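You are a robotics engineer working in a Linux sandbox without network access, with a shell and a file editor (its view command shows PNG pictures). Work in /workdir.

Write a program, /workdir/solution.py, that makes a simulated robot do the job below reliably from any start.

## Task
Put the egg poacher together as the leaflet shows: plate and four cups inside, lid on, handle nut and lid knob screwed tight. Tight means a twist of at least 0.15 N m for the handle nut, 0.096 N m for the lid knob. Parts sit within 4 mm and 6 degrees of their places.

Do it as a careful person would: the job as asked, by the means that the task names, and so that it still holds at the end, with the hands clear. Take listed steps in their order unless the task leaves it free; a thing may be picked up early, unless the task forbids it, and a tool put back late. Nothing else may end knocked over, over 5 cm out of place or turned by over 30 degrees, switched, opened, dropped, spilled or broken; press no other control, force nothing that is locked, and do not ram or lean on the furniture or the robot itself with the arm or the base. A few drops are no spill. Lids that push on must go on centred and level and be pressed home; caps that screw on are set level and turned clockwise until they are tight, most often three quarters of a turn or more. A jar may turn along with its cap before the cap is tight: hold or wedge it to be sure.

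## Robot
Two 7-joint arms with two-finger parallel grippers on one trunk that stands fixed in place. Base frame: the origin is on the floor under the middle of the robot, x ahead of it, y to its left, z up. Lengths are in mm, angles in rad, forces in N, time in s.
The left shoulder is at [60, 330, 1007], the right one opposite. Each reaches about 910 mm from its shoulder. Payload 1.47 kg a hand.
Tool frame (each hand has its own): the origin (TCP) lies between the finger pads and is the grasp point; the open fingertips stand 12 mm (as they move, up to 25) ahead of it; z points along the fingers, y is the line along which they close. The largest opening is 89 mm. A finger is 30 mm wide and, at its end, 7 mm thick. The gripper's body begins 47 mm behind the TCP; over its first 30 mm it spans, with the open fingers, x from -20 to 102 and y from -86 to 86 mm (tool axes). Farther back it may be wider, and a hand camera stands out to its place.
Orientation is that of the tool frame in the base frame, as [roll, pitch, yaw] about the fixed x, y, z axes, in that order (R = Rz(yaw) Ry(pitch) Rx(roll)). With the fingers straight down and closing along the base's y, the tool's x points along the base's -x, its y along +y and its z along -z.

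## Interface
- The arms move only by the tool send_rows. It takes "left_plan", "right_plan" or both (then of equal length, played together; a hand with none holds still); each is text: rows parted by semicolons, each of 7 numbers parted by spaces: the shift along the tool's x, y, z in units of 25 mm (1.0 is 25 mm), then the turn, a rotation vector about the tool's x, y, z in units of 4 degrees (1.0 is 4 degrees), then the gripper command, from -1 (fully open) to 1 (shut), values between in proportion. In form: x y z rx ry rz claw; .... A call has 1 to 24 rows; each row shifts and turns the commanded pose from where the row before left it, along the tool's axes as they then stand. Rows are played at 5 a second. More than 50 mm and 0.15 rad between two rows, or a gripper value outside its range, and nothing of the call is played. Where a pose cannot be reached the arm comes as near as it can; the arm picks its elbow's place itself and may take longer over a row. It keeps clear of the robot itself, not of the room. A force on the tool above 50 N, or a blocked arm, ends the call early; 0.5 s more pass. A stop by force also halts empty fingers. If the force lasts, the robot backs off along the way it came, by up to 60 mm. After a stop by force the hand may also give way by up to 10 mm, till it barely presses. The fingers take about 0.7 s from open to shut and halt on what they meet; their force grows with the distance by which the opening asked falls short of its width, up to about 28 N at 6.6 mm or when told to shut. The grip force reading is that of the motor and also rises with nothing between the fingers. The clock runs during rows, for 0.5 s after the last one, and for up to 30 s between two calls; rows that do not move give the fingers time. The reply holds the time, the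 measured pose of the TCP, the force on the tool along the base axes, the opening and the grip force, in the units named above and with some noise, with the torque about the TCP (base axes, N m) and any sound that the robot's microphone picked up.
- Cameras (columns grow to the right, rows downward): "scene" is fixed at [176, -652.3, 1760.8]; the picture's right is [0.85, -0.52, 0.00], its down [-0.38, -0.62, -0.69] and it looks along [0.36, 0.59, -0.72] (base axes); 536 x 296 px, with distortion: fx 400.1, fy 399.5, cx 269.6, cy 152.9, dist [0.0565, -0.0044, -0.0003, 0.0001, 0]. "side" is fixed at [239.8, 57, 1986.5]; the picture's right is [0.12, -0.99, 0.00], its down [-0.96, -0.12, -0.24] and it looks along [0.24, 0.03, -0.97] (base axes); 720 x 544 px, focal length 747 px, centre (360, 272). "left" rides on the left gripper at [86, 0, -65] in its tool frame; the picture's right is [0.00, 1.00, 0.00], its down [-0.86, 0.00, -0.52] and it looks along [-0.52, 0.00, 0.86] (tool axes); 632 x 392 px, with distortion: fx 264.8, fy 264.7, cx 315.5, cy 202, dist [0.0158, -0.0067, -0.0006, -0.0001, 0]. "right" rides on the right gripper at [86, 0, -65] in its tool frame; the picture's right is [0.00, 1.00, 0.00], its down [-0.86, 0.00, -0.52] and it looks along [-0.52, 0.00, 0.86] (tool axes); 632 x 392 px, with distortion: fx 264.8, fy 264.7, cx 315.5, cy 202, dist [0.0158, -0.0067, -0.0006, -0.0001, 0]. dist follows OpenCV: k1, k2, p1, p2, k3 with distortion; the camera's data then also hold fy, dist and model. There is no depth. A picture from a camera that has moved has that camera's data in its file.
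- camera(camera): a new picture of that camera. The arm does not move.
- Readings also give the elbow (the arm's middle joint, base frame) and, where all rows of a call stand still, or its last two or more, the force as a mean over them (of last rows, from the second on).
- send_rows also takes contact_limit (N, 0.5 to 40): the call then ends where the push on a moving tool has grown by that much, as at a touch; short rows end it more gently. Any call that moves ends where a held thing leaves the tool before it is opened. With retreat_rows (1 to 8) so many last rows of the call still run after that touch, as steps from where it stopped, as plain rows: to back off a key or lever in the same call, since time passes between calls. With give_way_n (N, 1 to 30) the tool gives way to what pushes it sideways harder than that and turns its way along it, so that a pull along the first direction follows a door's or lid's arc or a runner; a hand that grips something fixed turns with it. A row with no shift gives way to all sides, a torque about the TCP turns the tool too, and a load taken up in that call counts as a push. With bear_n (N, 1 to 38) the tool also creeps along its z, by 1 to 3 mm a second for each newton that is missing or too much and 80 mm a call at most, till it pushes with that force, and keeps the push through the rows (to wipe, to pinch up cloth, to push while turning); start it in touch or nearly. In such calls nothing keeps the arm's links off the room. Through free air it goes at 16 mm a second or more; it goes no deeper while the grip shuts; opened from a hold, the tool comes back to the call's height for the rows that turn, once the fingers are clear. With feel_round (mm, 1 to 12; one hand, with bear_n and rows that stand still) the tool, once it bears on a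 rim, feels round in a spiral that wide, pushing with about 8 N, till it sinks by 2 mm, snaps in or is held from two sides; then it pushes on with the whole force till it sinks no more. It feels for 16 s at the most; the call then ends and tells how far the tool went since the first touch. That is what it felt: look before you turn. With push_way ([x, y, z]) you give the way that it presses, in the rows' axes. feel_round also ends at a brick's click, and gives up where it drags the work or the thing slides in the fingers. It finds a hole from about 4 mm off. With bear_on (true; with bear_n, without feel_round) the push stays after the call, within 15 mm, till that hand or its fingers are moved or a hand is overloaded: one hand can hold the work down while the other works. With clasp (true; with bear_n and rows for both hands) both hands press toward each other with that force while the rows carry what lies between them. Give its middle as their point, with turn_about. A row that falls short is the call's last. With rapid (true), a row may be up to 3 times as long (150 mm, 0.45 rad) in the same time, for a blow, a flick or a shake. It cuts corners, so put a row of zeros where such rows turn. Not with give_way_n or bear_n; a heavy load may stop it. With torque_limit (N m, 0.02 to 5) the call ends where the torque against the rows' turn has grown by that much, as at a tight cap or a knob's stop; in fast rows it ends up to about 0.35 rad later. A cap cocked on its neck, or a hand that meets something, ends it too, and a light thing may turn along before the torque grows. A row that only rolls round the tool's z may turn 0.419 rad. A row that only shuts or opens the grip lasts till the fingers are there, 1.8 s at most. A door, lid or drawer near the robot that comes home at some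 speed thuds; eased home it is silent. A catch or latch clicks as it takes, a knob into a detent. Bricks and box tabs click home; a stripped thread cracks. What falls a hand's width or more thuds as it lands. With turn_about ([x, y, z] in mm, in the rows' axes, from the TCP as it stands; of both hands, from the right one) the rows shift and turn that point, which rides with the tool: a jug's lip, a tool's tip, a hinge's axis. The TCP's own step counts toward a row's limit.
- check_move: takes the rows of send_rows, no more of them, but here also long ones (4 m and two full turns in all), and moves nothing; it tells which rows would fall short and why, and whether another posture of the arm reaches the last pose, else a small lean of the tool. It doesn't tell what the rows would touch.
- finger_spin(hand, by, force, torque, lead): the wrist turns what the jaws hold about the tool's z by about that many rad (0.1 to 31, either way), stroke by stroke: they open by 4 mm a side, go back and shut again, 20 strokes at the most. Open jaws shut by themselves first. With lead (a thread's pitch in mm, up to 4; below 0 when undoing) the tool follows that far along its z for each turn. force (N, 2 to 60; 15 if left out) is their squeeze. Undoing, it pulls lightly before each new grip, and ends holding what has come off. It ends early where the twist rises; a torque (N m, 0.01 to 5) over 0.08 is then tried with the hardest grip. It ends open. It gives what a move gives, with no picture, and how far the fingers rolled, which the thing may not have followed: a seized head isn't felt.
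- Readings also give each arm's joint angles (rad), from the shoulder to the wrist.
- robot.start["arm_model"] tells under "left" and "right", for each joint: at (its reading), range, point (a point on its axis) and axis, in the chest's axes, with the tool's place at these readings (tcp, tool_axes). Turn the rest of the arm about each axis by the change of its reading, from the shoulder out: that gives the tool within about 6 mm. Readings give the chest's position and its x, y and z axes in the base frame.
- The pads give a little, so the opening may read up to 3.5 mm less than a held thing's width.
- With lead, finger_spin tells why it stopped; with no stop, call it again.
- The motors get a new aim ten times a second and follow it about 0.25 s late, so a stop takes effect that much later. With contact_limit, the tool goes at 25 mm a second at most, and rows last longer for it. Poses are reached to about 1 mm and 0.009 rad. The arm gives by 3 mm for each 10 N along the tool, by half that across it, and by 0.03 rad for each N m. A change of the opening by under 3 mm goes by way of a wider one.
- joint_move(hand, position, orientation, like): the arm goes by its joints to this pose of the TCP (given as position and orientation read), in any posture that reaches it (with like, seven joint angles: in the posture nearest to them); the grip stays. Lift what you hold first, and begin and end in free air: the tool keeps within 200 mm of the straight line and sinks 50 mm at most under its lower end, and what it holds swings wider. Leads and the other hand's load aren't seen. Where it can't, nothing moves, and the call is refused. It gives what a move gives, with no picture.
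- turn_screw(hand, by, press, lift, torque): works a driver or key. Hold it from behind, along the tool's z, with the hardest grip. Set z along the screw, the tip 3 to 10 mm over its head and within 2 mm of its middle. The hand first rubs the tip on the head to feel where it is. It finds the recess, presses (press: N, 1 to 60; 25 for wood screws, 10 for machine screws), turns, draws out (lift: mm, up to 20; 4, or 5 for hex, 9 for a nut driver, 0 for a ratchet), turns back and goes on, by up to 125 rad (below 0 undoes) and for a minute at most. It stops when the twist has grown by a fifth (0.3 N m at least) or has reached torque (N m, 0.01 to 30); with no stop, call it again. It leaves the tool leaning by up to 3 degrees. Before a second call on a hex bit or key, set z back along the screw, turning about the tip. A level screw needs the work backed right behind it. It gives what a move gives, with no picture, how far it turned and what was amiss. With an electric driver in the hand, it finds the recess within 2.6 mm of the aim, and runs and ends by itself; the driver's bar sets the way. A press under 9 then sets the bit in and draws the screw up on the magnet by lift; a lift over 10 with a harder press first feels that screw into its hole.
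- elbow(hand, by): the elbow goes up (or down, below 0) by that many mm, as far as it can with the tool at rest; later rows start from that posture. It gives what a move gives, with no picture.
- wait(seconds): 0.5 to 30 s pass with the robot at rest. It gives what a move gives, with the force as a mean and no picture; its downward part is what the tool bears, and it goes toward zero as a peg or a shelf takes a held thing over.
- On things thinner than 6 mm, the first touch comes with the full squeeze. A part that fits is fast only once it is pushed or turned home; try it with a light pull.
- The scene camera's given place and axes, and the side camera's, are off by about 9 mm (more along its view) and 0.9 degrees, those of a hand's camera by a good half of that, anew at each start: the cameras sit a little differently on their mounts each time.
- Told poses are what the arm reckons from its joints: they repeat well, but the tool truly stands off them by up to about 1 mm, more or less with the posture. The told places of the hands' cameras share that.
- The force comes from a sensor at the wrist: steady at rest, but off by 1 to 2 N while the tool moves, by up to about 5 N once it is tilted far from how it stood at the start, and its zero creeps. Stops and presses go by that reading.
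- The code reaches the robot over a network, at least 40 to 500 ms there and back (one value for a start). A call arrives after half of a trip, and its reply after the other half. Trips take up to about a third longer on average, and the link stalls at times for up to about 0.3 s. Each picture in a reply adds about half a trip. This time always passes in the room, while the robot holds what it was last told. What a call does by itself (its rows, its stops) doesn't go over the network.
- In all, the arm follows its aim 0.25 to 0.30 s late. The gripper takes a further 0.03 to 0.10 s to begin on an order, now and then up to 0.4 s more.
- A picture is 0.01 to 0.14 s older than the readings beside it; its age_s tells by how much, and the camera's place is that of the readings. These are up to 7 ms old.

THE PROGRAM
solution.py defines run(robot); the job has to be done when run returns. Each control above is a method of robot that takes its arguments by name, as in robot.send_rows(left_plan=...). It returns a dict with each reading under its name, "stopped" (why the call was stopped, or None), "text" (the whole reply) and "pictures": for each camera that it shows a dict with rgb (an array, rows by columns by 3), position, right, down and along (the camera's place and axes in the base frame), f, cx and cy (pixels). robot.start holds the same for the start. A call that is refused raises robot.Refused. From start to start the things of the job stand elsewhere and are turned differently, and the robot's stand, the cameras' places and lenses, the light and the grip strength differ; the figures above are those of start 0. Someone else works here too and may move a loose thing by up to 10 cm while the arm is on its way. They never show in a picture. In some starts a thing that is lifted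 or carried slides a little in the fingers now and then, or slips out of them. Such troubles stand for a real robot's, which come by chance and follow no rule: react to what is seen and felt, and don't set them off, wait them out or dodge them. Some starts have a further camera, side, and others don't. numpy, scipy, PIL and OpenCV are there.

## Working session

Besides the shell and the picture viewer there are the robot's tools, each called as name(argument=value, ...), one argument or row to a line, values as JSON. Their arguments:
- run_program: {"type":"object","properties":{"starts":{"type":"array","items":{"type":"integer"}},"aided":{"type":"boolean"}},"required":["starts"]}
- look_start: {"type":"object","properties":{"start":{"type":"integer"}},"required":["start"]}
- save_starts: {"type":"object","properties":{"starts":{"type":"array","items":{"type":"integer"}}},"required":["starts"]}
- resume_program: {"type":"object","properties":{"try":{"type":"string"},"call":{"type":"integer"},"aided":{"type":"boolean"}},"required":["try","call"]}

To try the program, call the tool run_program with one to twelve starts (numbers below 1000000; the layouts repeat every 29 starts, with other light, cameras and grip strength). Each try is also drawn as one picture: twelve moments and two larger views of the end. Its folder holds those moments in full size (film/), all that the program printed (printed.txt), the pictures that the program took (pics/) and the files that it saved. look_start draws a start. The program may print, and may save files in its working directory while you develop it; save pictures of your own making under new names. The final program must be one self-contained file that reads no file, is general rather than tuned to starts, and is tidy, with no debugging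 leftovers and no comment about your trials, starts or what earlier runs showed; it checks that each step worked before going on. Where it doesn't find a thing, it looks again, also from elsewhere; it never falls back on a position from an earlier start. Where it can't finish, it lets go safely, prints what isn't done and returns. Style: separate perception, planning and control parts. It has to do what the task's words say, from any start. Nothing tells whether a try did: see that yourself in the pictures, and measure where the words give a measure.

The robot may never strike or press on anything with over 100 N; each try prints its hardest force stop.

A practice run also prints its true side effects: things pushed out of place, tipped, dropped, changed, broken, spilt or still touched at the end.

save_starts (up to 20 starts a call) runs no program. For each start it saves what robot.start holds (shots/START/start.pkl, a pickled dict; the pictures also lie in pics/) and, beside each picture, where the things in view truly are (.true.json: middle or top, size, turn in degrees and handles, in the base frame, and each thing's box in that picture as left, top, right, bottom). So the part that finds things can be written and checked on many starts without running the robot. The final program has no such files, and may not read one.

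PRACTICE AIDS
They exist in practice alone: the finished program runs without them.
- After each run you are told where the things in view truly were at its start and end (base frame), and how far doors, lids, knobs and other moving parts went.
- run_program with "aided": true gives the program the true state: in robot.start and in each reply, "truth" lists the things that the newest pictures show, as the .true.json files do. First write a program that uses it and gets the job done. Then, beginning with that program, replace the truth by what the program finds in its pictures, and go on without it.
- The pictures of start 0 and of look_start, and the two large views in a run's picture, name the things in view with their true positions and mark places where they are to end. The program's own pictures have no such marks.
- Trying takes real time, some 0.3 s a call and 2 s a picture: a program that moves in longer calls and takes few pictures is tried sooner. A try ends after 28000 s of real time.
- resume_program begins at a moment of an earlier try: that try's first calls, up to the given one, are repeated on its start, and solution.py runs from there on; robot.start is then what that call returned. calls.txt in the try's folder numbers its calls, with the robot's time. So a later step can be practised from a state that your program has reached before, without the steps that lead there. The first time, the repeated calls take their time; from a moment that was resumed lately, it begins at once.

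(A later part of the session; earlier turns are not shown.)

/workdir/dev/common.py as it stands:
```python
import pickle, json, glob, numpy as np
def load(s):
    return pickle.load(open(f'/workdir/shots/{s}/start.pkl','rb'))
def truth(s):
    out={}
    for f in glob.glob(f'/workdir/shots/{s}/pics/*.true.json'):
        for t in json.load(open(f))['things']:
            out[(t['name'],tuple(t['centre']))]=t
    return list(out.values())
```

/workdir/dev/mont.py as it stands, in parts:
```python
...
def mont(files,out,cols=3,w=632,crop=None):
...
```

```bash
cd /workdir; cat $(ls -d runs/* | tail -1)/printed.txt | cut -c1-2500 | head -42
```

```text
start 0.0 [424.7, 182.9, 1069.8] [3.142, -0.002, -3.14] 88.9 [0.0, 0.0, 0.0] [0.677, -0.3, -0.25, 2.042, -0.073, 1.391, -2.69]
wait 1.6 [424.8, 182.7, 1069.8] [3.142, -0.002, 3.141] 88.9 [0.0, 0.0, -0.1] [0.677, -0.3, -0.25, 2.042, -0.073, 1.391, -2.69]
zero 2.5 [424.8, 182.7, 1069.8] [3.142, -0.002, 3.141] 88.9 [-0.2, -0.2, 0.0] [0.677, -0.3, -0.25, 2.042, -0.073, 1.391, -2.69]
zero 3.3 [424.8, 182.7, 1069.8] [3.142, -0.002, 3.141] 88.9 [0.2, -0.1, -0.1] [0.677, -0.3, -0.25, 2.042, -0.073, 1.391, -2.69]
zero 4.1 [424.8, 182.7, 1069.8] [3.142, -0.002, 3.141] 88.9 [0.2, -0.2, -0.2] [0.677, -0.3, -0.25, 2.042, -0.073, 1.391, -2.69]
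fwd 6.3 [585.1, 182.6, 1070.4] [3.142, -0.002, -3.14] 88.9 [-0.2, 0.0, -0.3] [0.565, 0.251, -0.349, 1.445, 0.087, 1.461, -2.925]
back 8.6 [425.7, 183.0, 1069.1] [3.142, -0.002, -3.14] 88.9 [-0.5, 0.0, 0.2] [0.653, -0.295, -0.23, 2.042, -0.066, 1.389, -2.697]
fwd 10.8 [584.8, 183.2, 1070.9] [-3.14, 0.0, -3.14] 88.9 [-0.1, 0.1, 0.0] [0.545, 0.248, -0.326, 1.447, 0.08, 1.459, -2.922]
back 13.0 [425.8, 182.7, 1069.9] [3.142, -0.002, -3.14] 88.9 [-0.3, -0.1, -0.2] [0.707, -0.3, -0.276, 2.039, -0.08, 1.393, -2.683]
fwd 15.2 [584.4, 183.0, 1070.9] [-3.14, 0.0, -3.14] 88.9 [0.1, 0.1, -0.1] [0.59, 0.25, -0.379, 1.449, 0.094, 1.461, -2.929]
back 17.4 [425.9, 182.3, 1069.8] [3.142, -0.002, -3.14] 88.9 [-0.2, 0.2, 0.0] [0.682, -0.295, -0.255, 2.039, -0.073, 1.391, -2.69]
wait 18.5 [425.9, 182.3, 1069.7] [3.142, -0.002, -3.14] 88.9 [-0.1, -0.1, 0.2] [0.682, -0.297, -0.255, 2.039, -0.073, 1.391, -2.69]
wait 19.6 [425.9, 182.3, 1069.7] [3.142, -0.002, -3.14] 88.9 [-0.1, 0.0, 0.1] [0.682, -0.295, -0.255, 2.039, -0.073, 1.391, -2.69]
wait 22.2 [425.9, 182.3, 1069.7] [3.142, -0.002, -3.14] 88.9 [-0.1, 0.2, 0.0] [0.682, -0.295, -0.255, 2.039, -0.073, 1.391, -2.69]
fwd 24.8 [584.8, 183.4, 1070.0] [-3.14, 0.0, -3.14] 88.9 [0.2, 0.2, 0.2] [0.567, 0.25, -0.354, 1.449, 0.087, 1.459, -2.925]
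wait 25.9 [584.9, 183.3, 1070.0] [3.142, -0.002, -3.14] 88.9 [0.1, 0.1, 0.2] [0.567, 0.251, -0.354, 1.447, 0.087, 1.459, -2.925]
wait 27.1 [584.9, 183.3, 1070.0] [3.142, -0.002, -3.14] 88.9 [-0.1, -0.1, 0.0] [0.567, 0.251, -0.354, 1.447, 0.087, 1.459, -2.925]
wait 29.7 [584.9, 183.3, 1070.0] [-3.14, -0.002, -3.14] 88.9 [-0.1, -0.2, -0.3] [0.567, 0.251, -0.354, 1.447, 0.087, 1.459, -2.925]
0.3 30.5 [584.9, 183.3, 1070.0] [3.142, -0.002, -3.14] 88.9 [-0.1, 0.2, -0.3] [0.567, 0.251, -0.354, 1.447, 0.087, 1.459, -2.925]
0.3 31.4 [584.9, 183.3, 1070.0] [3.142, -0.002, -3.14] 88.9 [0.1, -0.1, -0.2] [0.567, 0.251, -0.354, 1.447, 0.087, 1.459, -2.925]
0.3 32.2 [586.3, 183.0, 1070.2] [3.142, -0.002, -3.14] 88.9 [0.0, -0.1, -0.1] [0.565, 0.257, -0.353, 1.44, 0.089, 1.461, -2.927]
0.3 33.0 [586.3, 182.9, 1070.4] [-3.14, 0.0, -3.14] 88.9 [0.2, 0.0, -0.2] [0.565, 0.257, -0.354, 1.44, 0.089, 1.461, -2.927]
turn 35.5 [586.3, 183.5, 1070.5] [3.138, 0.0, 0.003] 88.9 [0.1, 0.0, -0.1] [0.871, 0.307, -0.74, 1.44, 0.209, 1.475, 0.138]
wait 36.6 [586.2, 183.4, 1070.6] [3.138, 0.0, -0.002] 88.9 [-0.1, 0.0, -0.1] [0.869, 0.307, -0.738, 1.44, 0.208, 1.475, 0.133]
wait 37.7 [586.2, 183.4, 1070.5] [3.138, 0.0, -0.002] 88.9 [0.0, 0.1, -0.2] [0.869, 0.307, -0.738, 1.44, 0.208, 1.475, 0.133]
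wait 40.4 [586.2, 183.5, 1070.5] [3.138, 0.0, -0.002] 88.9 [0.0, 0.0, -0.3] [0.869, 0.307, -0.738, 1.44, 0.208, 1.475, 0.133]
{'stopped': None, 'text': 'left hand would fall short: row 2, 3 (row 2: the arm is stretched; short by 97.0 mm and 0.0 rad; no clear posture reaches the last pose from here)', 'left hand would fall short': 'row 2, 3 (row 2: the arm is stretched; short by 97.0 mm and 0.0 rad; no clear posture reaches the last pose from here)', 'pictures': {}}
{'stopped': None, 'text': 'every row is in reach', 'every row is in reach': '', 'pictures': {}}
{'stopped': None, 'text': 'left hand would fall short: row 2 (row 2: joint 7 at its end (1 is at the shoulder); short by 2.0 mm and 0.157 rad; another posture of the arm reaches the last pose)', 'left hand would fall short': 'row 2 (row 2: joint 7 at its end (1 is at the shoulder); short by 2.0 mm and 0.157 rad; another posture of the arm reaches the last pose)', 'pictures': {}}
{'stopped': None, 'text': 'left hand would fall short: row 3 (row 3: the arm would meet the other arm; short by 84.0 mm and 0.0 rad; no clear posture reaches the last pose from here; it does with the tool turned by [-0.367, -0.367, 0.0] rad about the base axes)', 'left hand would fall short': 'row 3 (row 3: the arm would meet the other arm; short by 84.0 mm and 0.0 rad; no clear posture reaches the last pose from here; it does with the tool turned by [-0.367, -0.367, 0.0] rad about the base axes)', 'pictures': {}}
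{'stopped': None, 'text': 'time: 42.8\nleft_position: [499.8, 299.6, 1100.5]\nleft_orientation: [-3.142, 0.003, 0.998]\nleft_ft_force: [-0.2, 0.0, 0.1]\nleft_wrist_torque: [-0.01, -0.02, 0.0]\nleft_opening: 88.9\nleft_grip_force: 0.0\nleft_joint angles: [0.03, -0.12, 0.035, 1.791, 0.007, 1.473, 1.061]\nleft_elbow: [76.8, 328.0, 1304.0]\nright_position: [404.7, -224.6, 1047.9]\nright_orientation: [-3.14, 0.0, 3.141]\nright_ft_force: [0.0, -0.1, -0.1]\nright_wrist_torque: [0.02, 0.0, -0.01]\nright_opening: 88.9\nright_grip_force: 0.2\nright_joint angles: [1.353, -0.642, -0.792, 2.18, -0.445, 1.459, -2.417]\nright_elbow: [65.0, -480.0, 1263.9]\nchest position: [0.0, -0.0, 1007.1]\nchest axes: [[1.0, 0.0001, 0.0], [-0.0001, 1.0, 0.0], [0.0, 0.0, 1.0]]', 'time': 42.8, 'left_position': [499.8, 299.6, 1100.5], 'left_orientation': [-3.142, 0.003, 0.998], 'left_ft_force': [-0.2, 0.0, 0.1], 'left_wrist_torque': [-0.01, -0.02, 0.0], 'left_opening': 88.9, 'left_grip_force': 0.0, 'left_joint angles': [0.03, -0.12, 0.035, 1.791, 0.007, 1.473, 1.061], 'left_elbow': [76.8, 328.0, 1304.0], 'right_position': [404.7, -224.6, 1047.9], 'right_orientation': [-3.14, 0.0, 3.141], 'right_ft_force': [0.0, -0.1, -0.1], 'right_wrist_torque': [0.02, 0.0, -0.01], 'right_opening': 88.9, 'right_grip_force': 0.2, 'right_joint angles': [1.353, -0.642, -0.792, 2.18, -0.445, 1.459, -2.417], 'right_elbow': [65.0, -480.0, 1263.9], 'chest position': [0.0, -0.0, 1007.1], 'chest axes': [[1.0, 0.0001, 0.0], [-0.0001, 1.0, 0.0], [0.0, 0.0, 1.0]], 'pictures': {}}
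wait 43.9 [499.9, 299.8, 1100.7] [-3.142, 0.003, 0.998] 88.9 [-0.3, -0.1, 0.0] [0.031, -0.122, 0.031, 1.791, 0.007, 1.473, 1.061]
wait 46.5 [499.9, 299.8, 1100.7] [-3.142, 0.003, 0.998] 88.9 [-0.1, 0.2, 0.3] [0.031, -0.122, 0.031, 1.791, 0.007, 1.473, 1.061]
g0 47.8 [499.9, 299.8, 1100.7] [-3.142, 0.003, 0.998] 44.4 [0.0, -0.2, -0.2] [0.031, -0.122, 0.033, 1.791, 0.007, 1.473, 1.061]
g0.5 49.1 [499.9, 299.8, 1100.7] [-3.142, 0.003, 0.998] 22.4 [0.0, 0.2, -0.2] [0.031, -0.122, 0.031, 1.791, 0.007, 1.473, 1.061]
g0.8 50.4 [499.9, 299.8, 1100.7] [-3.142, 0.003, 0.998] 8.4 [-0.1, 0.0, 0.0] [0.031, -0.122, 0.031, 1.791, 0.007, 1.473, 1.061]
g1 51.6 [499.9, 299.8, 1100.7] [-3.142, 0.003, 0.998] 0.0 [0.0, -0.1, -0.2] [0.031, -0.122, 0.031, 1.791, 0.007, 1.473, 1.061]
g-1 53.2 [499.9, 299.8, 1100.7] [-3.142, 0.003, 0.998] 88.9 [-0.1, 0.0, -0.3] [0.031, -0.122, 0.031, 1.791, 0.007, 1.473, 1.061]
```

```bash
cd /workdir
mkdir -p dev/parts dev/exp; cd dev
cat > build.py <<'E'
import glob,sys
s='\n\n'.join(open(f).read() for f in sorted(glob.glob('/workdir/dev/parts/*.py')))
open('/workdir/dev/lib.py','w').write(s)
for f in sys.argv[1:]: s+='\n\n'+open(f).read()
open('/workdir/solution.py','w').write(s)
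E
cat > parts/00_head.py <<'E'
"""Assembles the egg poacher as its leaflet shows, with two arms and their hand cameras."""
import itertools
from dataclasses import dataclass, field

import cv2
import numpy as np
from scipy import ndimage
from scipy.optimize import least_squares
from scipy.spatial.transform import Rotation

# ======================================================================================
# Geometry (mm and rad, base frame unless stated)
# ======================================================================================

X, Y, Z = np.eye(3)
DEG = np.pi / 180
SIDES = ("left", "right")


def norm(v):
    return np.linalg.norm(v, axis=-1)


def unit(v):
    v = np.asarray(v, float)
    return v / np.maximum(norm(v), 1e-12)[..., None]


def wrap(angle, period=2 * np.pi):
    return (angle + period / 2) % period - period / 2


def azimuth(v):
    return np.arctan2(v[..., 1], v[..., 0])


def towards(angle):
    """Level unit vector(s) with that azimuth."""
    return np.stack([np.cos(angle), np.sin(angle), np.zeros_like(angle, float)], -1)


def rotation(vector):
    return cv2.Rodrigues(np.asarray(vector, float))[0]


def rotvec(matrix):
    return Rotation.from_matrix(matrix).as_rotvec()


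def swing(a, b):
    """Rotation vector of the shortest turn from direction a to direction b."""
    axis = np.cross(a, b)
    if norm(axis) < 1e-9 and a @ b < 0:
        return unit(np.cross(a, X if abs(a[0]) < 0.9 else Y)) * np.pi
    return unit(axis) * np.arctan2(norm(axis), a @ b)


class Pose:
    """A rigid frame: origin p and axes in the columns of R."""

    def __init__(self, p=(0, 0, 0), R=np.eye(3)):
        self.p, self.R = np.array(p, float), np.array(R, float)

    @classmethod
    def upright(cls, p, yaw=0.0):
        return cls(p, rotation(Z * yaw))

    def __matmul__(self, other):
        if isinstance(other, Pose):
            return Pose(self.p + self.R @ other.p, self.R @ other.R)
        return self.p + np.asarray(other, float) @ self.R.T

    def inverse(self):
        return Pose(-self.p @ self.R, self.R.T)

    def shifted(self, shift):
        return Pose(self.p + shift, self.R)

    def at_height(self, z):
        return Pose([self.p[0], self.p[1], z], self.R)

    def turned(self, vector, about=None):
        about = self.p if about is None else about
        turn = rotation(vector)
        return Pose(about + turn @ (self.p - about), turn @ self.R)

    def angle_to(self, other):
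        return norm(rotvec(self.R.T @ other.R))

    x = property(lambda self: self.R[:, 0])
    y = property(lambda self: self.R[:, 1])
    z = property(lambda self: self.R[:, 2])
    yaw = property(lambda self: azimuth(self.x))
    tilt = property(lambda self: np.arccos(np.clip(self.R[2, 2], -1, 1)))


def tool_axes(heading, lean=(0, 0, 0)):
    """Fingers down with the camera on the side of `heading`, then leant by a rotation vector."""
    return rotation(lean) @ rotation(Z * heading) @ np.diag([1.0, -1.0, -1.0])


def heading_and_lean(axes):
    lean = swing(-Z, axes[:, 2])
    return azimuth(rotation(-lean) @ axes[:, 0]), lean


def lean_towards(direction, angle):
    """The lean that makes the fingers point that much along a level direction."""
    return unit(np.cross(-Z, direction)) * angle
E
cat > parts/20_kin.py <<'E'
class Kinematics:
    """One arm's chain, for judging reach and choosing postures."""

    def __init__(self, model, chest):
        self.zero = np.array(model["at"])
        self.limits = np.array(model["range"])
        self.points = chest @ np.array(model["point"])
        self.axes = unit(np.array(model["axis"]) @ chest.R.T)
        self.tool = chest @ Pose(model["tcp"], np.array(model["tool_axes"]).T)
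        self.shoulder = self.points[0]

    def forward(self, angles):
        """The tool's pose, and a point on and the direction of each joint's axis."""
        turn, shift = np.eye(3), np.zeros(3)
        points, axes = np.empty((7, 3)), np.empty((7, 3))
        for i in range(7):
            points[i], axes[i] = turn @ self.points[i] + shift, turn @ self.axes[i]
            turn = turn @ rotation(self.axes[i] * (angles[i] - self.zero[i]))
            shift = points[i] - turn @ self.points[i]
        return Pose(shift, turn) @ self.tool, points, axes

    def bearing(self, point):
        return azimuth(point - self.shoulder)

    def twist(self, pose):
        """The tool's heading from straight away from the shoulder; about the last joint's angle."""
        return wrap(heading_and_lean(pose.R)[0] - self.bearing(pose.p))

    def path(self, start, goal, steps):
        """Poses on a straight line, turning the way round that the wrist can follow."""
        leans = [heading_and_lean(pose.R)[1] for pose in (start, goal)]
        headings = [self.twist(pose) + self.bearing(pose.p) for pose in (start, goal)]
        return [Pose(start.p + t * (goal.p - start.p),
                     tool_axes(headings[0] + t * (headings[1] - headings[0]),
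                               leans[0] + t * (leans[1] - leans[0])))
                for t in np.arange(1, steps + 1) / steps]

    def _step(self, angles, goal):
        tool, points, axes = self.forward(angles)
        miss = np.r_[(goal.p - tool.p) / 300, cv2.Rodrigues(goal.R @ tool.R.T)[0].ravel()]
        jacobian = np.vstack([np.cross(axes, tool.p - points).T / 300, axes.T])
        weighted = jacobian * [1, 1, 0.15, 1, 1, 1, 1]
        change = weighted.T @ np.linalg.solve(jacobian @ weighted.T + 2e-3 * np.eye(6), miss)
        change *= min(1.0, 0.5 / max(abs(change).max(), 1e-9))
        return np.clip(angles + change, self.limits[:, 0] + 0.3, self.limits[:, 1] - 0.3), norm(miss)

    def posture(self, goal):
        """Joint angles with the elbow up that reach the pose with room to spare, or None."""
        angles = np.array([0, 0, 0, 1.6, 0, 1.5, 0.0])
        angles[0] = self.bearing(goal.p - 250 * goal.z) * np.sign(self.axes[0, 2])
        for pose in self.path(self.forward(angles)[0], goal, 6):
            angles, _ = self._step(angles, pose)
        for _ in range(14):
            angles, miss = self._step(angles, goal)
            if miss < 2e-3:
                return angles if abs(angles[2]) < 0.9 else None
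        return None
E
cat > parts/30_control.py <<'E'
class Trouble(Exception):
    """A step did not work out."""


class Link:
    """The robot with its newest readings."""

    def __init__(self, robot):
        self.robot, self.readings = robot, dict(robot.start)

    def call(self, control, **arguments):
        try:
            reply = getattr(self.robot, control)(**arguments)
        except self.robot.Refused as refusal:
            raise Trouble(f"{control} was refused: {refusal}") from refusal
        self.readings.update(reply)
        return reply


class Arm:
    """Moves one arm and its gripper."""

    FULL_OPENING = 89.0

    def __init__(self, link, side):
        self.link, self.side = link, side
        chest = Pose(link.readings["chest position"], np.array(link.readings["chest axes"]).T)
        self.chain = Kinematics(link.readings["arm_model"][side], chest)
        self.aim, self.asked_opening = self.pose, self.FULL_OPENING

    def _reading(self, name):
        return np.array(self.link.readings[f"{self.side}_{name}"], float)

    @property
    def pose(self):
        return Pose(self._reading("position"),
                    Rotation.from_euler("xyz", self._reading("orientation")).as_matrix())

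    opening = property(lambda self: float(self._reading("opening")))
    force = property(lambda self: self._reading("ft_force"))
    torque = property(lambda self: self._reading("wrist_torque"))
    angles = property(lambda self: self._reading("joint angles"))

    def _rows(self, poses):
        claw = np.clip(1 - 2 * self.asked_opening / self.FULL_OPENING, -1, 1)
        steps = [a.inverse() @ b for a, b in zip([self.aim] + poses, poses)]
        return ";".join(" ".join(f"{v:.5f}" for v in (*step.p / 25, *rotvec(step.R) / (4 * DEG), claw))
                        for step in steps)

    def play(self, poses, **options):
        """Sends the tool through the poses, one row each, and gives the last reply."""
        for i in range(0, len(poses), 24):
            batch = poses[i:i + 24]
            reply = self.link.call("send_rows", **{f"{self.side}_plan": self._rows(batch)}, **options)
            strayed = norm(self.pose.p - batch[-1].p) > 6 or self.pose.angle_to(batch[-1]) > 3 * DEG
            self.aim = self.pose if reply["stopped"] or strayed or "bear_n" in options else batch[-1]
            if reply["stopped"] or strayed:
                break
        return reply

    def line(self, goal, step=35.0, turn_step=0.14):
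        fine = [self.aim] + self.chain.path(self.aim, goal, 12)
        turn = 12 * max(a.angle_to(b) for a, b in zip(fine, fine[1:]))
        steps = int(np.ceil(max(norm(goal.p - self.aim.p) / step, turn / turn_step, 1)))
        return self.chain.path(self.aim, goal, steps)

    def move(self, goal, step=35.0, turn_step=0.14, rest=False, **options):
        """Goes straight to a pose; tells whether it got there."""
        reply = self.play(self.line(goal, step, turn_step) + [goal] * rest, **options)
        return not reply["stopped"] and self.aim is goal

    def settle(self, goal, tolerance=0.4, tries=4):
        """Works off the joints' dead band until the measured pose is the goal."""
        for _ in range(tries):
            miss, turn = goal.p - self.pose.p, rotvec(goal.R @ self.pose.R.T)
            if norm(miss[:2]) < tolerance and abs(miss[2]) < 1 and norm(turn) < 0.4 * DEG:
                break
            self.play([self.aim.shifted(0.8 * miss).turned(0.6 * turn)])

    def jump(self, goal):
        """Goes by the joints into the preferred posture for a pose high above the work."""
        angles = self.chain.posture(goal)
        if angles is None:
            raise Trouble(f"the {self.side} arm has no posture for a pose")
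        self.link.call("joint_move", hand=self.side, position=goal.p.tolist(), like=angles.tolist(),
                       orientation=Rotation.from_matrix(goal.R).as_euler("xyz").tolist())
        self.aim = self.pose

    def set_opening(self, opening):
        self.asked_opening = opening
        self.play([self.aim])
        return self.opening

    def picture(self):
        return self.link.call("camera", camera=self.side)["pictures"][self.side]
E
cat > exp/util.py <<'E'
import pickle
np.set_printoptions(suppress=True,precision=2,linewidth=200)
CAM=Pose([86,0,-65],np.array([[0,1,0],[-.8554,0,-.518],[-.518,0,.8554]]).T)
def campose(arm,pt,d,twist,pitch):
    """camera d from pt; pitch>0 makes camera look more steeply"""
    pt=np.array(pt,float); h=arm.chain.bearing(pt)+twist*DEG
    R=tool_axes(h,lean_towards(towards(h),pitch*DEG))
    return Pose(pt-R@CAM.z*d-R@CAM.p,R)
SHOTS=[]
def shot(arm,tag):
    p=arm.picture(); p['tool']=(arm.pose.p,arm.pose.R); p['opening']=arm.opening; p['side']=arm.side; p['tag']=tag
    SHOTS.append(p); return p
def dump(extra=None):
    pickle.dump({'shots':SHOTS,'extra':extra},open('shots.pkl','wb'))
E
cat > exp/e1.py <<'E'
def run(robot):
    link=Link(robot); A={s:Arm(link,s) for s in SIDES}
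    T=robot.start['truth']
    sg={'left':1,'right':-1}
    for s,a in A.items():
        a.move(a.aim.at_height(1130))
    for s,a in A.items():
        R=tool_axes(0,lean_towards(X,31*DEG))
        a.jump(Pose(np.array([610,sg[s]*290,1220])-R@CAM.p,R)); a.play([a.aim])
        shot(a,'survey'); T=T+link.readings['truth']
    T=list({(t['name'],tuple(t['centre'])):t for t in T}.values())
    get=lambda n:[np.array(t['centre']) for t in T if t['name']==n]
    b=get('blue prep board')[0]
    for s,a in A.items():
        p=np.array([b[0]-50,b[1]+sg[s]*300,1000])
        for tw in (-130,-45,45,130):
            print(a.move(Pose(p,tool_axes(a.chain.bearing(p)+tw*DEG)),rest=True),a.angles); shot(a,'cal')
    for s,a in A.items():
        home=Pose([400,sg[s]*450,1050],tool_axes(0)); a.move(home)
    for s,a in A.items():
        items=[]
        for t in T:
            n=t['name']; c=np.array(t['centre'])
            if n=='poacher pan':
                items+=[('pan',c+[0,26,25],250),('stud',c+[0,-102,30],165)]
            elif n in('pan handle','egg cup','handle nut','lid knob','cup plate','poacher lid') and (c[1]>0)==(s=='left'):
                items.append((n,c,{'pan handle':200,'cup plate':230,'poacher lid':230}.get(n,185)))
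        for n,c,d in items:
            k=0
            for tw,pi in ((-70,15),(70,15),(0,25),(-35,30),(35,30),(0,45)):
                P=campose(a,c,d,tw,pi)
                if c[0]>b[0]+100 and abs(c[1]-b[1])<300 and pi<20: continue
                if a.chain.posture(P) is None or k>=2: continue
                P.p[2]=max(P.p[2],865)
                ok=a.move(P,rest=True); k+=1
                if not ok: print('FAIL',n,tw,link.readings['stopped'],a.angles)
                shot(a,(n,c))
        a.move(a.aim.at_height(950))
        a.move(Pose([400,sg[s]*450,1050],tool_axes(0)))
    dump(T)
E
python3 build.py exp/util.py exp/e1.py; python3 -c "
from lib import *; from common import *
import time
d=load(3)
for s in SIDES:
  k=Kinematics(d['arm_model'][s],Pose(d['chest position'],np.array(d['chest axes']).T))
  sg=1 if s=='left' else -1
  print(k.tool.R, Rotation.from_euler('xyz',d[s+'_orientation']).as_matrix())
  for x,l,h in ((400,0,0),(400,0,2.5),(700,0,1),(760,0,0),(780,0,0),(850,25,0),(900,35,0),(500,70,0)):
    t=time.time(); q=k.posture(Pose([x,sg*330,780],tool_axes(h,lean_towards(X,l*DEG)))); print(x,l,h,None if q is None else q.round(2),round(time.time()-t,4))
"
```

```text
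[[-9.9999972e-01 -1.1000000e-03 -9.9976000e-04]
 [-1.1000000e-03  9.9999972e-01 -6.0040000e-04]
 [ 1.0000000e-03 -6.0000000e-04 -1.0000000e+00]] [[-9.99996732e-01 -1.59346748e-03 -1.99934720e-03]
 [-1.59264973e-03  9.99998647e-01 -4.10531186e-04]
 [ 1.99999867e-03 -4.07345584e-04 -9.99997917e-01]]
400 0 0 [ 0.   -0.03  0.    2.72  0.    0.45 -0.  ] 0.0038
400 0 2.5 [-0.04 -0.03  0.05  2.72  0.    0.45  2.5 ] 0.0031
700 0 1 [ 0.02  0.79 -0.02  1.44  0.02  0.91  0.99] 0.003
760 0 0 [0.   1.06 0.   0.95 0.   1.13 0.  ] 0.0032
780 0 0 [0.   1.23 0.   0.64 0.   1.27 0.  ] 0.0032
850 25 0 [ 0.    1.11  0.    1.02  0.    0.57 -0.  ] 0.0032
900 35 0 [ 0.    1.32  0.    0.73  0.    0.48 -0.  ] 0.0032
500 70 0 None 0.0062
[[-1.00000044e+00  7.00000000e-04  5.00480000e-04]
 [ 7.00000000e-04  1.00000044e+00 -1.19980000e-03]
 [-5.00000000e-04 -1.20000000e-03 -1.00000000e+00]] [[-9.99999824e-01  5.92652803e-04 -9.43891413e-07]
 [ 5.92653555e-04  9.99998556e-01 -1.59265264e-03]
 [-1.05879118e-22 -1.59265292e-03 -9.99998732e-01]]
400 0 0 [-0.   -0.03 -0.    2.72 -0.    0.45  0.  ] 0.0029
400 0 2.5 [ 0.05 -0.03 -0.05  2.72 -0.    0.45 -2.5 ] 0.003
700 0 1 [-0.02  0.79  0.02  1.44 -0.02  0.91 -0.99] 0.0031
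760 0 0 [-0.    1.06 -0.    0.95  0.    1.13 -0.  ] 0.0033
780 0 0 [-0.    1.23  0.    0.64  0.    1.27  0.  ] 0.0033
850 25 0 [-0.    1.11 -0.    1.02  0.    0.57  0.  ] 0.0033
900 35 0 [-0.    1.32  0.    0.74 -0.    0.48  0.  ] 0.0034
500 70 0 None 0.0066
```

run_program(
  starts=[1,2,3,4,5,13,18,19,20,25,26,28],
  aided=true,
)

```text
start 1: the program ran to its end; ended at 164 s after 82 calls; force stops 0; side effects: none; picture: runs/005_start1/film.png
truly, at the start (base frame, mm): pan handle middle [475.0, -188.0, 752.0], turned 132.0 degrees; cup plate middle [640.0, 298.0, 761.0], turned -90.0 degrees; egg cup middle [803.0, -70.0, 773.0], turned -70.0 degrees; egg cup middle [829.0, -161.0, 773.0], turned 31.0 degrees; egg cup middle [706.0, -117.0, 773.0], turned 83.0 degrees; egg cup middle [720.0, -197.0, 773.0], turned -8.0 degrees; poacher lid middle [749.0, 452.0, 776.0], turned -90.0 degrees; handle nut middle [500.0, 96.0, 747.0], turned 77.0 degrees; lid knob middle [613.0, 507.0, 765.0], turned -151.0 degrees; poacher pan middle [695.0, 79.0, 796.0], turned -90.0 degrees
truly, at the end (base frame, mm): pan handle middle [475.0, -188.0, 752.0], turned 132.0 degrees; cup plate middle [640.0, 298.0, 761.0], turned -90.0 degrees; egg cup middle [803.0, -70.0, 773.0], turned -70.0 degrees; egg cup middle [829.0, -161.0, 773.0], turned 31.0 degrees; egg cup middle [706.0, -117.0, 773.0], turned 83.0 degrees; egg cup middle [720.0, -197.0, 773.0], turned -8.0 degrees; poacher lid middle [749.0, 452.0, 776.0], turned -90.0 degrees; handle nut middle [500.0, 96.0, 747.0], turned 77.0 degrees; lid knob middle [613.0, 507.0, 765.0], turned -151.0 degrees
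True [-0.07  0.42 -0.14  1.4   0.05  1.33 -2.31]
True [ 0.07  0.43 -0.32  1.39  0.14  1.33 -0.87]
True [ 0.26  0.48 -0.58  1.39  0.26  1.36  0.63]
True [ 0.43  0.55 -0.83  1.38  0.4   1.38  2.03]
True [ 0.19  0.47  0.1   1.32 -0.05  1.35  2.3 ]
True [ 0.05  0.48  0.3   1.32 -0.14  1.36  0.87]
True [-0.1   0.52  0.52  1.3  -0.25  1.38 -0.64]
True [-0.27  0.59  0.78  1.3  -0.4   1.41 -2.04]

start 2: the program ran to its end; ended at 166 s after 83 calls; force stops 0; side effects: none; picture: runs/005_start2/film.png
truly, at the start (base frame, mm): pan handle middle [500.0, -207.0, 770.0], turned -90.0 degrees; cup plate middle [540.0, 248.0, 761.0], turned -90.0 degrees; egg cup middle [613.0, -302.0, 773.0], turned -21.0 degrees; egg cup middle [734.0, -215.0, 773.0], turned 62.0 degrees; egg cup middle [422.0, -203.0, 763.0], turned -81.0 degrees; egg cup middle [410.0, -50.0, 765.0], turned 120.0 degrees; poacher lid middle [646.0, 467.0, 776.0], turned 8.0 degrees; handle nut middle [425.0, -122.0, 750.0], turned 66.0 degrees; lid knob middle [418.0, 480.0, 755.0], turned -53.0 degrees; poacher pan middle [595.0, 29.0, 796.0], turned -90.0 degrees; blue prep board middle [595.0, 80.0, 751.0], turned -90.0 degrees
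truly, at the end (base frame, mm): pan handle middle [500.0, -207.0, 770.0], turned -90.0 degrees; cup plate middle [540.0, 248.0, 761.0], turned -90.0 degrees; egg cup middle [613.0, -302.0, 773.0], turned -21.0 degrees; egg cup middle [734.0, -215.0, 773.0], turned 62.0 degrees; egg cup middle [422.0, -203.0, 763.0], turned -81.0 degrees; egg cup middle [410.0, -50.0, 765.0], turned 120.0 degrees; poacher lid middle [646.0, 467.0, 776.0], turned 8.0 degrees; handle nut middle [425.0, -122.0, 750.0], turned 66.0 degrees; lid knob middle [418.0, 480.0, 755.0], turned -53.0 degrees
True [ 0.19  0.04 -0.3   1.9   0.02  1.2  -2.28]
True [ 0.2   0.04 -0.3   1.9   0.01  1.2  -0.79]
True [ 0.2   0.04 -0.31  1.9   0.02  1.2   0.77]
True [ 0.21  0.04 -0.32  1.91  0.01  1.2   2.26]
True [ 0.03  0.07  0.2   1.87 -0.02  1.21  2.28]
True [-0.    0.07  0.23  1.86 -0.02  1.22  0.79]
True [-0.04  0.07  0.27  1.87 -0.02  1.21 -0.78]
True [-0.08  0.07  0.31  1.86 -0.02  1.21 -2.26]

start 3: the program ran to its end; ended at 170 s after 83 calls; force stops 0; side effects: none; picture: runs/005_start3/film.png
truly, at the start (base frame, mm): pan handle middle [500.0, -257.0, 770.0], turned -90.0 degrees; cup plate middle [540.0, 198.0, 761.0], turned -90.0 degrees; egg cup middle [424.0, -16.0, 767.0], turned 91.0 degrees; egg cup middle [595.0, -416.0, 763.0], turned -169.0 degrees; egg cup middle [614.0, -296.0, 773.0], turned 56.0 degrees; egg cup middle [410.0, -235.0, 763.0], turned -133.0 degrees; poacher lid middle [649.0, 352.0, 776.0], turned -90.0 degrees; handle nut middle [727.0, 62.0, 757.0], turned 109.0 degrees; lid knob middle [672.0, 196.0, 765.0], turned -99.0 degrees; poacher pan middle [595.0, -21.0, 796.0], turned -90.0 degrees; blue prep board middle [595.0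, 30.0, 751.0], turned -90.0 degrees
truly, at the end (base frame, mm): pan handle middle [500.0, -257.0, 770.0], turned -90.0 degrees; cup plate middle [540.0, 198.0, 761.0], turned -90.0 degrees; egg cup middle [424.0, -16.0, 767.0], turned 91.0 degrees; egg cup middle [595.0, -416.0, 763.0], turned -169.0 degrees; egg cup middle [614.0, -296.0, 773.0], turned 56.0 degrees; egg cup middle [410.0, -235.0, 763.0], turned -133.0 degrees; poacher lid middle [649.0, 352.0, 776.0], turned -90.0 degrees; handle nut middle [727.0, 62.0, 757.0], turned 109.0 degrees; lid knob middle [672.0, 196.0, 765.0], turned -99.0 degrees
True [ 0.26  0.03 -0.26  1.91  0.01  1.2  -2.28]
True [ 0.26  0.03 -0.26  1.91  0.01  1.2  -0.79]
True [ 0.26  0.03 -0.27  1.91  0.01  1.2   0.78]
True [ 0.27  0.04 -0.27  1.91  0.01  1.2   2.26]
True [-0.03  0.04  0.16  1.89 -0.01  1.2   2.28]
True [-0.05  0.04  0.18  1.9  -0.01  1.2   0.79]
True [-0.07  0.04  0.2   1.89 -0.01  1.2  -0.78]
True [-0.09  0.04  0.22  1.9  -0.01  1.2  -2.26]

start 4: the program ran to its end; ended at 169 s after 82 calls; force stops 0; side effects: none; picture: runs/005_start4/film.png
truly, at the start (base frame, mm): pan handle middle [460.0, -271.0, 762.0], turned -12.0 degrees; cup plate middle [405.0, 215.0, 758.0], turned 91.0 degrees; egg cup middle [402.0, -95.0, 763.0], turned -74.0 degrees; egg cup middle [664.0, -322.0, 773.0], turned 171.0 degrees; egg cup middle [651.0, -233.0, 773.0], turned -123.0 degrees; egg cup middle [627.0, -421.0, 763.0], turned -57.0 degrees; poacher lid middle [642.0, 396.0, 776.0], turned -100.0 degrees; handle nut middle [436.0, -200.0, 750.0], turned 178.0 degrees; lid knob middle [473.0, 385.0, 765.0], turned -109.0 degrees; poacher pan middle [595.0, -21.0, 796.0], turned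 -90.0 degrees; blue prep board middle [595.0, 30.0, 751.0], turned -90.0 degrees
truly, at the end (base frame, mm): pan handle middle [460.0, -271.0, 762.0], turned -12.0 degrees; cup plate middle [405.0, 215.0, 758.0], turned 91.0 degrees; egg cup middle [402.0, -95.0, 763.0], turned -74.0 degrees; egg cup middle [664.0, -322.0, 773.0], turned 171.0 degrees; egg cup middle [651.0, -233.0, 773.0], turned -123.0 degrees; egg cup middle [627.0, -421.0, 763.0], turned -57.0 degrees; poacher lid middle [642.0, 396.0, 776.0], turned -100.0 degrees; handle nut middle [436.0, -200.0, 750.0], turned 178.0 degrees; lid knob middle [473.0, 385.0, 765.0], turned -109.0 degrees
True [ 0.23  0.03 -0.23  1.91  0.01  1.2  -2.28]
True [ 0.24  0.03 -0.24  1.91  0.01  1.2  -0.79]
True [ 0.24  0.03 -0.24  1.92  0.    1.2   0.79]
True [ 0.24  0.03 -0.25  1.92  0.    1.19  2.27]
True [-0.01  0.04  0.13  1.89 -0.    1.2   2.27]
True [-0.03  0.05  0.15  1.89 -0.01  1.21  0.79]
True [-0.05  0.04  0.18  1.89 -0.01  1.21 -0.78]
True [-0.07  0.04  0.2   1.9  -0.01  1.2  -2.26]

start 5: the program crashed; ended at 11 s after 8 calls; force stops 0; side effects: none; picture: runs/005_start5/film.png
truly, at the start (base frame, mm): pan handle middle [545.0, -364.0, 769.0], turned -113.0 degrees; cup plate middle [590.0, 148.0, 761.0], turned -90.0 degrees; egg cup middle [753.0, -220.0, 773.0], turned -70.0 degrees; egg cup middle [459.0, -166.0, 763.0], turned 85.0 degrees; egg cup middle [643.0, -338.0, 773.0], turned -13.0 degrees; egg cup middle [848.0, -311.0, 763.0], turned 98.0 degrees; poacher lid middle [699.0, 302.0, 776.0], turned -90.0 degrees; handle nut middle [661.0, -456.0, 750.0], turned 17.0 degrees; lid knob middle [453.0, 258.0, 755.0], turned -164.0 degrees
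truly, at the end (base frame, mm): pan handle middle [545.0, -364.0, 769.0], turned -113.0 degrees; cup plate middle [590.0, 148.0, 761.0], turned -90.0 degrees; egg cup middle [753.0, -220.0, 773.0], turned -70.0 degrees; egg cup middle [459.0, -166.0, 763.0], turned 85.0 degrees; egg cup middle [643.0, -338.0, 773.0], turned -13.0 degrees; egg cup middle [848.0, -311.0, 763.0], turned 98.0 degrees; poacher lid middle [699.0, 302.0, 776.0], turned -90.0 degrees; handle nut middle [661.0, -456.0, 750.0], turned 17.0 degrees; lid knob middle [453.0, 258.0, 755.0], turned -164.0 degrees; poacher pan middle [645.0, -71.0, 796.0], turned -90.0 degrees
Traceback (most recent call last):
  File "solution.py", line 296, in run
    b=get('blue prep board')[0]
      ~~~~~~~~~~~~~~~~~~~~~~^^^
IndexError: list index out of range

start 13: the program crashed; ended at 11 s after 8 calls; force stops 0; side effects: none; picture: runs/005_start13/film.png
truly, at the start (base frame, mm): pan handle middle [500.0, -297.0, 751.0], turned 94.0 degrees; cup plate middle [640.0, 198.0, 761.0], turned -90.0 degrees; egg cup middle [657.0, -354.0, 773.0], turned 97.0 degrees; egg cup middle [902.0, -256.0, 763.0], turned -153.0 degrees; egg cup middle [705.0, -240.0, 773.0], turned -80.0 degrees; egg cup middle [769.0, -409.0, 768.0], turned 2.0 degrees; poacher lid middle [727.0, 406.0, 776.0], turned -1.0 degrees; handle nut middle [519.0, -41.0, 747.0], turned 155.0 degrees; lid knob middle [559.0, 438.0, 765.0], turned -4.0 degrees
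truly, at the end (base frame, mm): pan handle middle [500.0, -297.0, 751.0], turned 94.0 degrees; cup plate middle [640.0, 198.0, 761.0], turned -90.0 degrees; egg cup middle [657.0, -354.0, 773.0], turned 97.0 degrees; egg cup middle [902.0, -256.0, 763.0], turned -153.0 degrees; egg cup middle [705.0, -240.0, 773.0], turned -80.0 degrees; egg cup middle [769.0, -409.0, 768.0], turned 2.0 degrees; poacher lid middle [727.0, 406.0, 776.0], turned -1.0 degrees; handle nut middle [519.0, -41.0, 747.0], turned 155.0 degrees; lid knob middle [559.0, 438.0, 765.0], turned -4.0 degrees
Traceback (most recent call last):
  File "solution.py", line 296, in run
    b=get('blue prep board')[0]
      ~~~~~~~~~~~~~~~~~~~~~~^^^
IndexError: list index out of range

start 18: the program ran to its end; ended at 178 s after 82 calls; force stops 0; side effects: none; picture: runs/005_start18/film.png
truly, at the start (base frame, mm): pan handle middle [516.0, -344.0, 751.0], turned 85.0 degrees; cup plate middle [640.0, 198.0, 761.0], turned -90.0 degrees; egg cup middle [715.0, -240.0, 773.0], turned -87.0 degrees; egg cup middle [703.0, -420.0, 763.0], turned -69.0 degrees; egg cup middle [497.0, -62.0, 763.0], turned -137.0 degrees; egg cup middle [895.0, -281.0, 763.0], turned -35.0 degrees; poacher lid middle [749.0, 352.0, 776.0], turned -90.0 degrees; handle nut middle [554.0, -205.0, 757.0], turned -62.0 degrees; lid knob middle [576.0, 526.0, 755.0], turned 16.0 degrees; poacher pan middle [695.0, -21.0, 796.0], turned -90.0 degrees; blue prep board middle [695.0, 30.0, 751.0], turned -90.0 degrees
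truly, at the end (base frame, mm): pan handle middle [516.0, -344.0, 751.0], turned 85.0 degrees; cup plate middle [640.0, 198.0, 761.0], turned -90.0 degrees; egg cup middle [715.0, -240.0, 773.0], turned -87.0 degrees; egg cup middle [703.0, -420.0, 763.0], turned -69.0 degrees; egg cup middle [497.0, -62.0, 763.0], turned -137.0 degrees; egg cup middle [895.0, -281.0, 763.0], turned -35.0 degrees; poacher lid middle [749.0, 352.0, 776.0], turned -90.0 degrees; handle nut middle [554.0, -205.0, 757.0], turned -62.0 degrees; lid knob middle [576.0, 526.0, 755.0], turned 16.0 degrees
True [ 0.04  0.39 -0.05  1.44  0.02  1.32 -2.29]
True [ 0.18  0.39 -0.23  1.44  0.09  1.32 -0.85]
True [ 0.33  0.42 -0.42  1.44  0.17  1.33  0.68]
True [ 0.51  0.46 -0.67  1.43  0.29  1.35  2.09]
True [ 0.12  0.39 -0.02  1.43  0.01  1.32  2.27]
True [-0.02  0.4   0.17  1.42 -0.07  1.33  0.83]
True [-0.21  0.43  0.41  1.42 -0.18  1.34 -0.68]
True [-0.37  0.46  0.62  1.42 -0.27  1.34 -2.11]

start 19: the program ran to its end; ended at 216 s after 83 calls; force stops 0; side effects: none; picture: runs/005_start19/film.png
truly, at the start (base frame, mm): pan handle middle [399.0, -188.0, 753.0], turned -105.0 degrees; cup plate middle [540.0, 248.0, 761.0], turned -90.0 degrees; egg cup middle [518.0, -202.0, 773.0], turned 3.0 degrees; egg cup middle [775.0, -242.0, 763.0], turned 13.0 degrees; egg cup middle [638.0, -215.0, 773.0], turned 26.0 degrees; egg cup middle [521.0, -314.0, 773.0], turned -142.0 degrees; poacher lid middle [594.0, 499.0, 776.0], turned -6.0 degrees; handle nut middle [405.0, 214.0, 747.0], turned -170.0 degrees; lid knob middle [455.0, 482.0, 765.0], turned -34.0 degrees; poacher pan middle [595.0, 29.0, 796.0], turned -90.0 degrees; blue prep board middle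 [595.0, 80.0, 751.0], turned -90.0 degrees
truly, at the end (base frame, mm): pan handle middle [399.0, -188.0, 753.0], turned -105.0 degrees; cup plate middle [540.0, 248.0, 761.0], turned -90.0 degrees; egg cup middle [518.0, -202.0, 773.0], turned 3.0 degrees; egg cup middle [775.0, -242.0, 763.0], turned 13.0 degrees; egg cup middle [638.0, -215.0, 773.0], turned 26.0 degrees; egg cup middle [521.0, -314.0, 773.0], turned -142.0 degrees; poacher lid middle [594.0, 499.0, 776.0], turned -6.0 degrees; handle nut middle [405.0, 214.0, 747.0], turned -170.0 degrees; lid knob middle [455.0, 482.0, 765.0], turned -34.0 degrees
True [ 0.17  0.04 -0.28  1.91  0.01  1.19 -2.28]
True [ 0.18  0.04 -0.28  1.91  0.01  1.19 -0.79]
True [ 0.19  0.04 -0.29  1.91  0.02  1.2   0.77]
True [ 0.2   0.04 -0.3   1.91  0.02  1.2   2.26]
True [ 0.02  0.07  0.21  1.86 -0.02  1.21  2.28]
True [-0.01  0.07  0.24  1.86 -0.02  1.21  0.79]
True [-0.05  0.07  0.28  1.86 -0.02  1.21 -0.78]
True [-0.09  0.07  0.32  1.86 -0.02  1.21 -2.25]

start 20: the program ran to its end; ended at 154 s after 82 calls; force stops 0; side effects: none; picture: runs/005_start20/film.png
truly, at the start (base frame, mm): pan handle middle [597.0, -322.0, 762.0], turned -119.0 degrees; cup plate middle [456.0, 206.0, 758.0], turned 175.0 degrees; egg cup middle [816.0, -234.0, 763.0], turned -144.0 degrees; egg cup middle [758.0, -366.0, 773.0], turned -80.0 degrees; egg cup middle [457.0, -1.0, 765.0], turned 97.0 degrees; egg cup middle [460.0, -87.0, 763.0], turned 124.0 degrees; poacher lid middle [699.0, 352.0, 776.0], turned -90.0 degrees; handle nut middle [779.0, -158.0, 757.0], turned -60.0 degrees; lid knob middle [502.0, 359.0, 765.0], turned 167.0 degrees; poacher pan middle [645.0, -21.0, 796.0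], turned -90.0 degrees; blue prep board middle [645.0, 30.0, 751.0], turned -90.0 degrees
truly, at the end (base frame, mm): pan handle middle [597.0, -322.0, 762.0], turned -119.0 degrees; cup plate middle [456.0, 206.0, 758.0], turned 175.0 degrees; egg cup middle [816.0, -234.0, 763.0], turned -144.0 degrees; egg cup middle [758.0, -366.0, 773.0], turned -80.0 degrees; egg cup middle [457.0, -1.0, 765.0], turned 97.0 degrees; egg cup middle [460.0, -87.0, 763.0], turned 124.0 degrees; poacher lid middle [699.0, 352.0, 776.0], turned -90.0 degrees; handle nut middle [779.0, -158.0, 757.0], turned -60.0 degrees; lid knob middle [502.0, 359.0, 765.0], turned 167.0 degrees
True [ 0.12  0.2  -0.14  1.7   0.03  1.24 -2.29]
True [ 0.21  0.21 -0.24  1.69  0.05  1.25 -0.82]
True [ 0.31  0.21 -0.35  1.7   0.08  1.24  0.73]
True [ 0.42  0.22 -0.47  1.7   0.11  1.24  2.2 ]
True [ 0.03  0.22  0.1   1.68 -0.03  1.25  2.29]
True [-0.07  0.22  0.21  1.67 -0.05  1.26  0.82]
True [-0.18  0.22  0.33  1.68 -0.08  1.25 -0.73]
True [-0.3   0.23  0.46  1.68 -0.11  1.25 -2.2 ]

start 25: the program ran to its end; ended at 210 s after 82 calls; force stops 0; side effects: none; picture: runs/005_start25/film.png
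truly, at the start (base frame, mm): pan handle middle [402.0, -10.0, 752.0], turned -111.0 degrees; cup plate middle [395.0, 243.0, 758.0], turned -176.0 degrees; egg cup middle [800.0, -184.0, 763.0], turned -26.0 degrees; egg cup middle [557.0, -132.0, 773.0], turned -36.0 degrees; egg cup middle [423.0, -216.0, 767.0], turned -86.0 degrees; egg cup middle [709.0, -266.0, 773.0], turned -33.0 degrees; poacher lid middle [428.0, 542.0, 772.0], turned -116.0 degrees; handle nut middle [540.0, -279.0, 757.0], turned -77.0 degrees; lid knob middle [523.0, 344.0, 765.0], turned -104.0 degrees; poacher pan middle [595.0, 79.0, 796.0], turned -90.0 degrees; blue prep board middle [595.0, 130.0, 751.0], turned -90.0 degrees
truly, at the end (base frame, mm): pan handle middle [402.0, -10.0, 752.0], turned -111.0 degrees; cup plate middle [395.0, 243.0, 758.0], turned -176.0 degrees; egg cup middle [800.0, -184.0, 763.0], turned -26.0 degrees; egg cup middle [557.0, -132.0, 773.0], turned -36.0 degrees; egg cup middle [423.0, -216.0, 767.0], turned -86.0 degrees; egg cup middle [709.0, -266.0, 773.0], turned -33.0 degrees; poacher lid middle [428.0, 542.0, 772.0], turned -116.0 degrees; handle nut middle [540.0, -279.0, 757.0], turned -77.0 degrees; lid knob middle [523.0, 344.0, 765.0], turned -104.0 degrees
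True [ 0.12  0.07 -0.33  1.87  0.02  1.21 -2.28]
True [ 0.14  0.07 -0.36  1.87  0.02  1.21 -0.8 ]
True [ 0.17  0.07 -0.39  1.87  0.02  1.21  0.77]
True [ 0.2   0.07 -0.41  1.87  0.03  1.21  2.25]
True [ 0.07  0.12  0.27  1.8  -0.04  1.23  2.29]
True [ 0.01  0.13  0.33  1.8  -0.04  1.23  0.82]
True [-0.06  0.13  0.4   1.8  -0.05  1.22 -0.75]
True [-0.12  0.13  0.47  1.8  -0.06  1.23 -2.23]

start 26: the program ran to its end; ended at 156 s after 82 calls; force stops 0; side effects: none; picture: runs/005_start26/film.png
truly, at the start (base frame, mm): pan handle middle [486.0, -315.0, 760.0], turned -179.0 degrees; cup plate middle [590.0, 48.0, 761.0], turned -90.0 degrees; egg cup middle [461.0, -227.0, 763.0], turned -17.0 degrees; egg cup middle [830.0, -452.0, 763.0], turned -121.0 degrees; egg cup middle [651.0, -343.0, 773.0], turned -17.0 degrees; egg cup middle [466.0, -439.0, 763.0], turned -111.0 degrees; poacher lid middle [699.0, 202.0, 776.0], turned -90.0 degrees; handle nut middle [742.0, -472.0, 757.0], turned -129.0 degrees; lid knob middle [591.0, 318.0, 756.0], turned -32.0 degrees; poacher pan middle [645.0, -171.0, 796.0], turned -90.0 degrees; blue prep board middle [645.0, -120.0, 751.0], turned -90.0 degrees
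truly, at the end (base frame, mm): pan handle middle [486.0, -315.0, 760.0], turned -179.0 degrees; cup plate middle [590.0, 48.0, 761.0], turned -90.0 degrees; egg cup middle [461.0, -227.0, 763.0], turned -17.0 degrees; egg cup middle [830.0, -452.0, 763.0], turned -121.0 degrees; egg cup middle [651.0, -343.0, 773.0], turned -17.0 degrees; egg cup middle [466.0, -439.0, 763.0], turned -111.0 degrees; poacher lid middle [699.0, 202.0, 776.0], turned -90.0 degrees; handle nut middle [742.0, -472.0, 757.0], turned -129.0 degrees; lid knob middle [591.0, 318.0, 756.0], turned -32.0 degrees; red tape gun middle [443.0, 702.0, 769.0], turned 5.0 degrees
True [ 0.21  0.27  0.08  1.6  -0.02  1.27 -2.25]
True [ 0.32  0.27 -0.05  1.6   0.01  1.27 -0.8 ]
True [ 0.44  0.28 -0.2   1.6   0.06  1.27  0.74]
True [ 0.62  0.29 -0.41  1.6   0.12  1.27  2.19]
True [-0.09  0.23 -0.09  1.66  0.02  1.25  2.26]
True [-0.2   0.23  0.03  1.67 -0.01  1.25  0.79]
True [-0.31  0.22  0.16  1.67 -0.04  1.24 -0.76]
True [-0.41  0.23  0.28  1.67 -0.07  1.24 -2.22]

start 28: the program ran to its end; ended at 215 s after 84 calls; force stops 0; side effects: none; picture: runs/005_start28/film.png
truly, at the start (base frame, mm): pan handle middle [410.0, -10.0, 752.0], turned -90.0 degrees; cup plate middle [413.0, 286.0, 759.0], turned -60.0 degrees; egg cup middle [584.0, -425.0, 763.0], turned 29.0 degrees; egg cup middle [483.0, -243.0, 773.0], turned 53.0 degrees; egg cup middle [416.0, -154.0, 763.0], turned -18.0 degrees; egg cup middle [716.0, -308.0, 773.0], turned 148.0 degrees; poacher lid middle [649.0, 352.0, 776.0], turned -90.0 degrees; handle nut middle [458.0, -22.0, 757.0], turned 131.0 degrees; lid knob middle [501.0, 521.0, 755.0], turned 151.0 degrees; poacher pan middle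 [595.0, -21.0, 796.0], turned -90.0 degrees; blue prep board middle [595.0, 30.0, 751.0], turned -90.0 degrees
truly, at the end (base frame, mm): pan handle middle [410.0, -10.0, 752.0], turned -90.0 degrees; cup plate middle [413.0, 286.0, 759.0], turned -60.0 degrees; egg cup middle [584.0, -425.0, 763.0], turned 29.0 degrees; egg cup middle [483.0, -243.0, 773.0], turned 53.0 degrees; egg cup middle [416.0, -154.0, 763.0], turned -18.0 degrees; egg cup middle [716.0, -308.0, 773.0], turned 148.0 degrees; poacher lid middle [649.0, 352.0, 776.0], turned -90.0 degrees; handle nut middle [458.0, -22.0, 757.0], turned 131.0 degrees; lid knob middle [501.0, 521.0, 755.0], turned 151.0 degrees
True [ 0.22  0.03 -0.23  1.91  0.01  1.21 -2.27]
True [ 0.23  0.03 -0.23  1.91  0.01  1.21 -0.79]
True [ 0.23  0.03 -0.24  1.91  0.01  1.2   0.78]
True [ 0.24  0.03 -0.24  1.91  0.01  1.2   2.27]
True [-0.03  0.04  0.15  1.89 -0.01  1.21  2.28]
True [-0.04  0.04  0.17  1.89 -0.01  1.21  0.79]
True [-0.07  0.04  0.19  1.89 -0.01  1.21 -0.78]
True [-0.09  0.04  0.21  1.89 -0.01  1.21 -2.27]
```

```bash
cd /workdir
ls runs/005_start2; cd dev; cat >> common.py <<'E'
def shots(s,run='005'):
    d=pickle.load(open(f'/workdir/runs/{run}_start{s}/shots.pkl','rb')); return d['shots'],d['extra']
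S5=[1,2,3,4,18,19,20,25,26,28]
np.set_printoptions(suppress=True,precision=2,linewidth=200)
E
python3 -c "
from common import *; from mont import mont
S,T=shots(2)
ims=[p['rgb'][...,::-1] for p in S if p['tag']=='cal']
for s in (1,4,19,25):
    ims+=[p['rgb'][...,::-1] for p in shots(s)[0] if p['tag']=='survey']
mont(ims,'/tmp/a.png',4,480)
"
```

```text
calls.txt
film
film.png
pics
printed.txt
shots.pkl
solution.py
```

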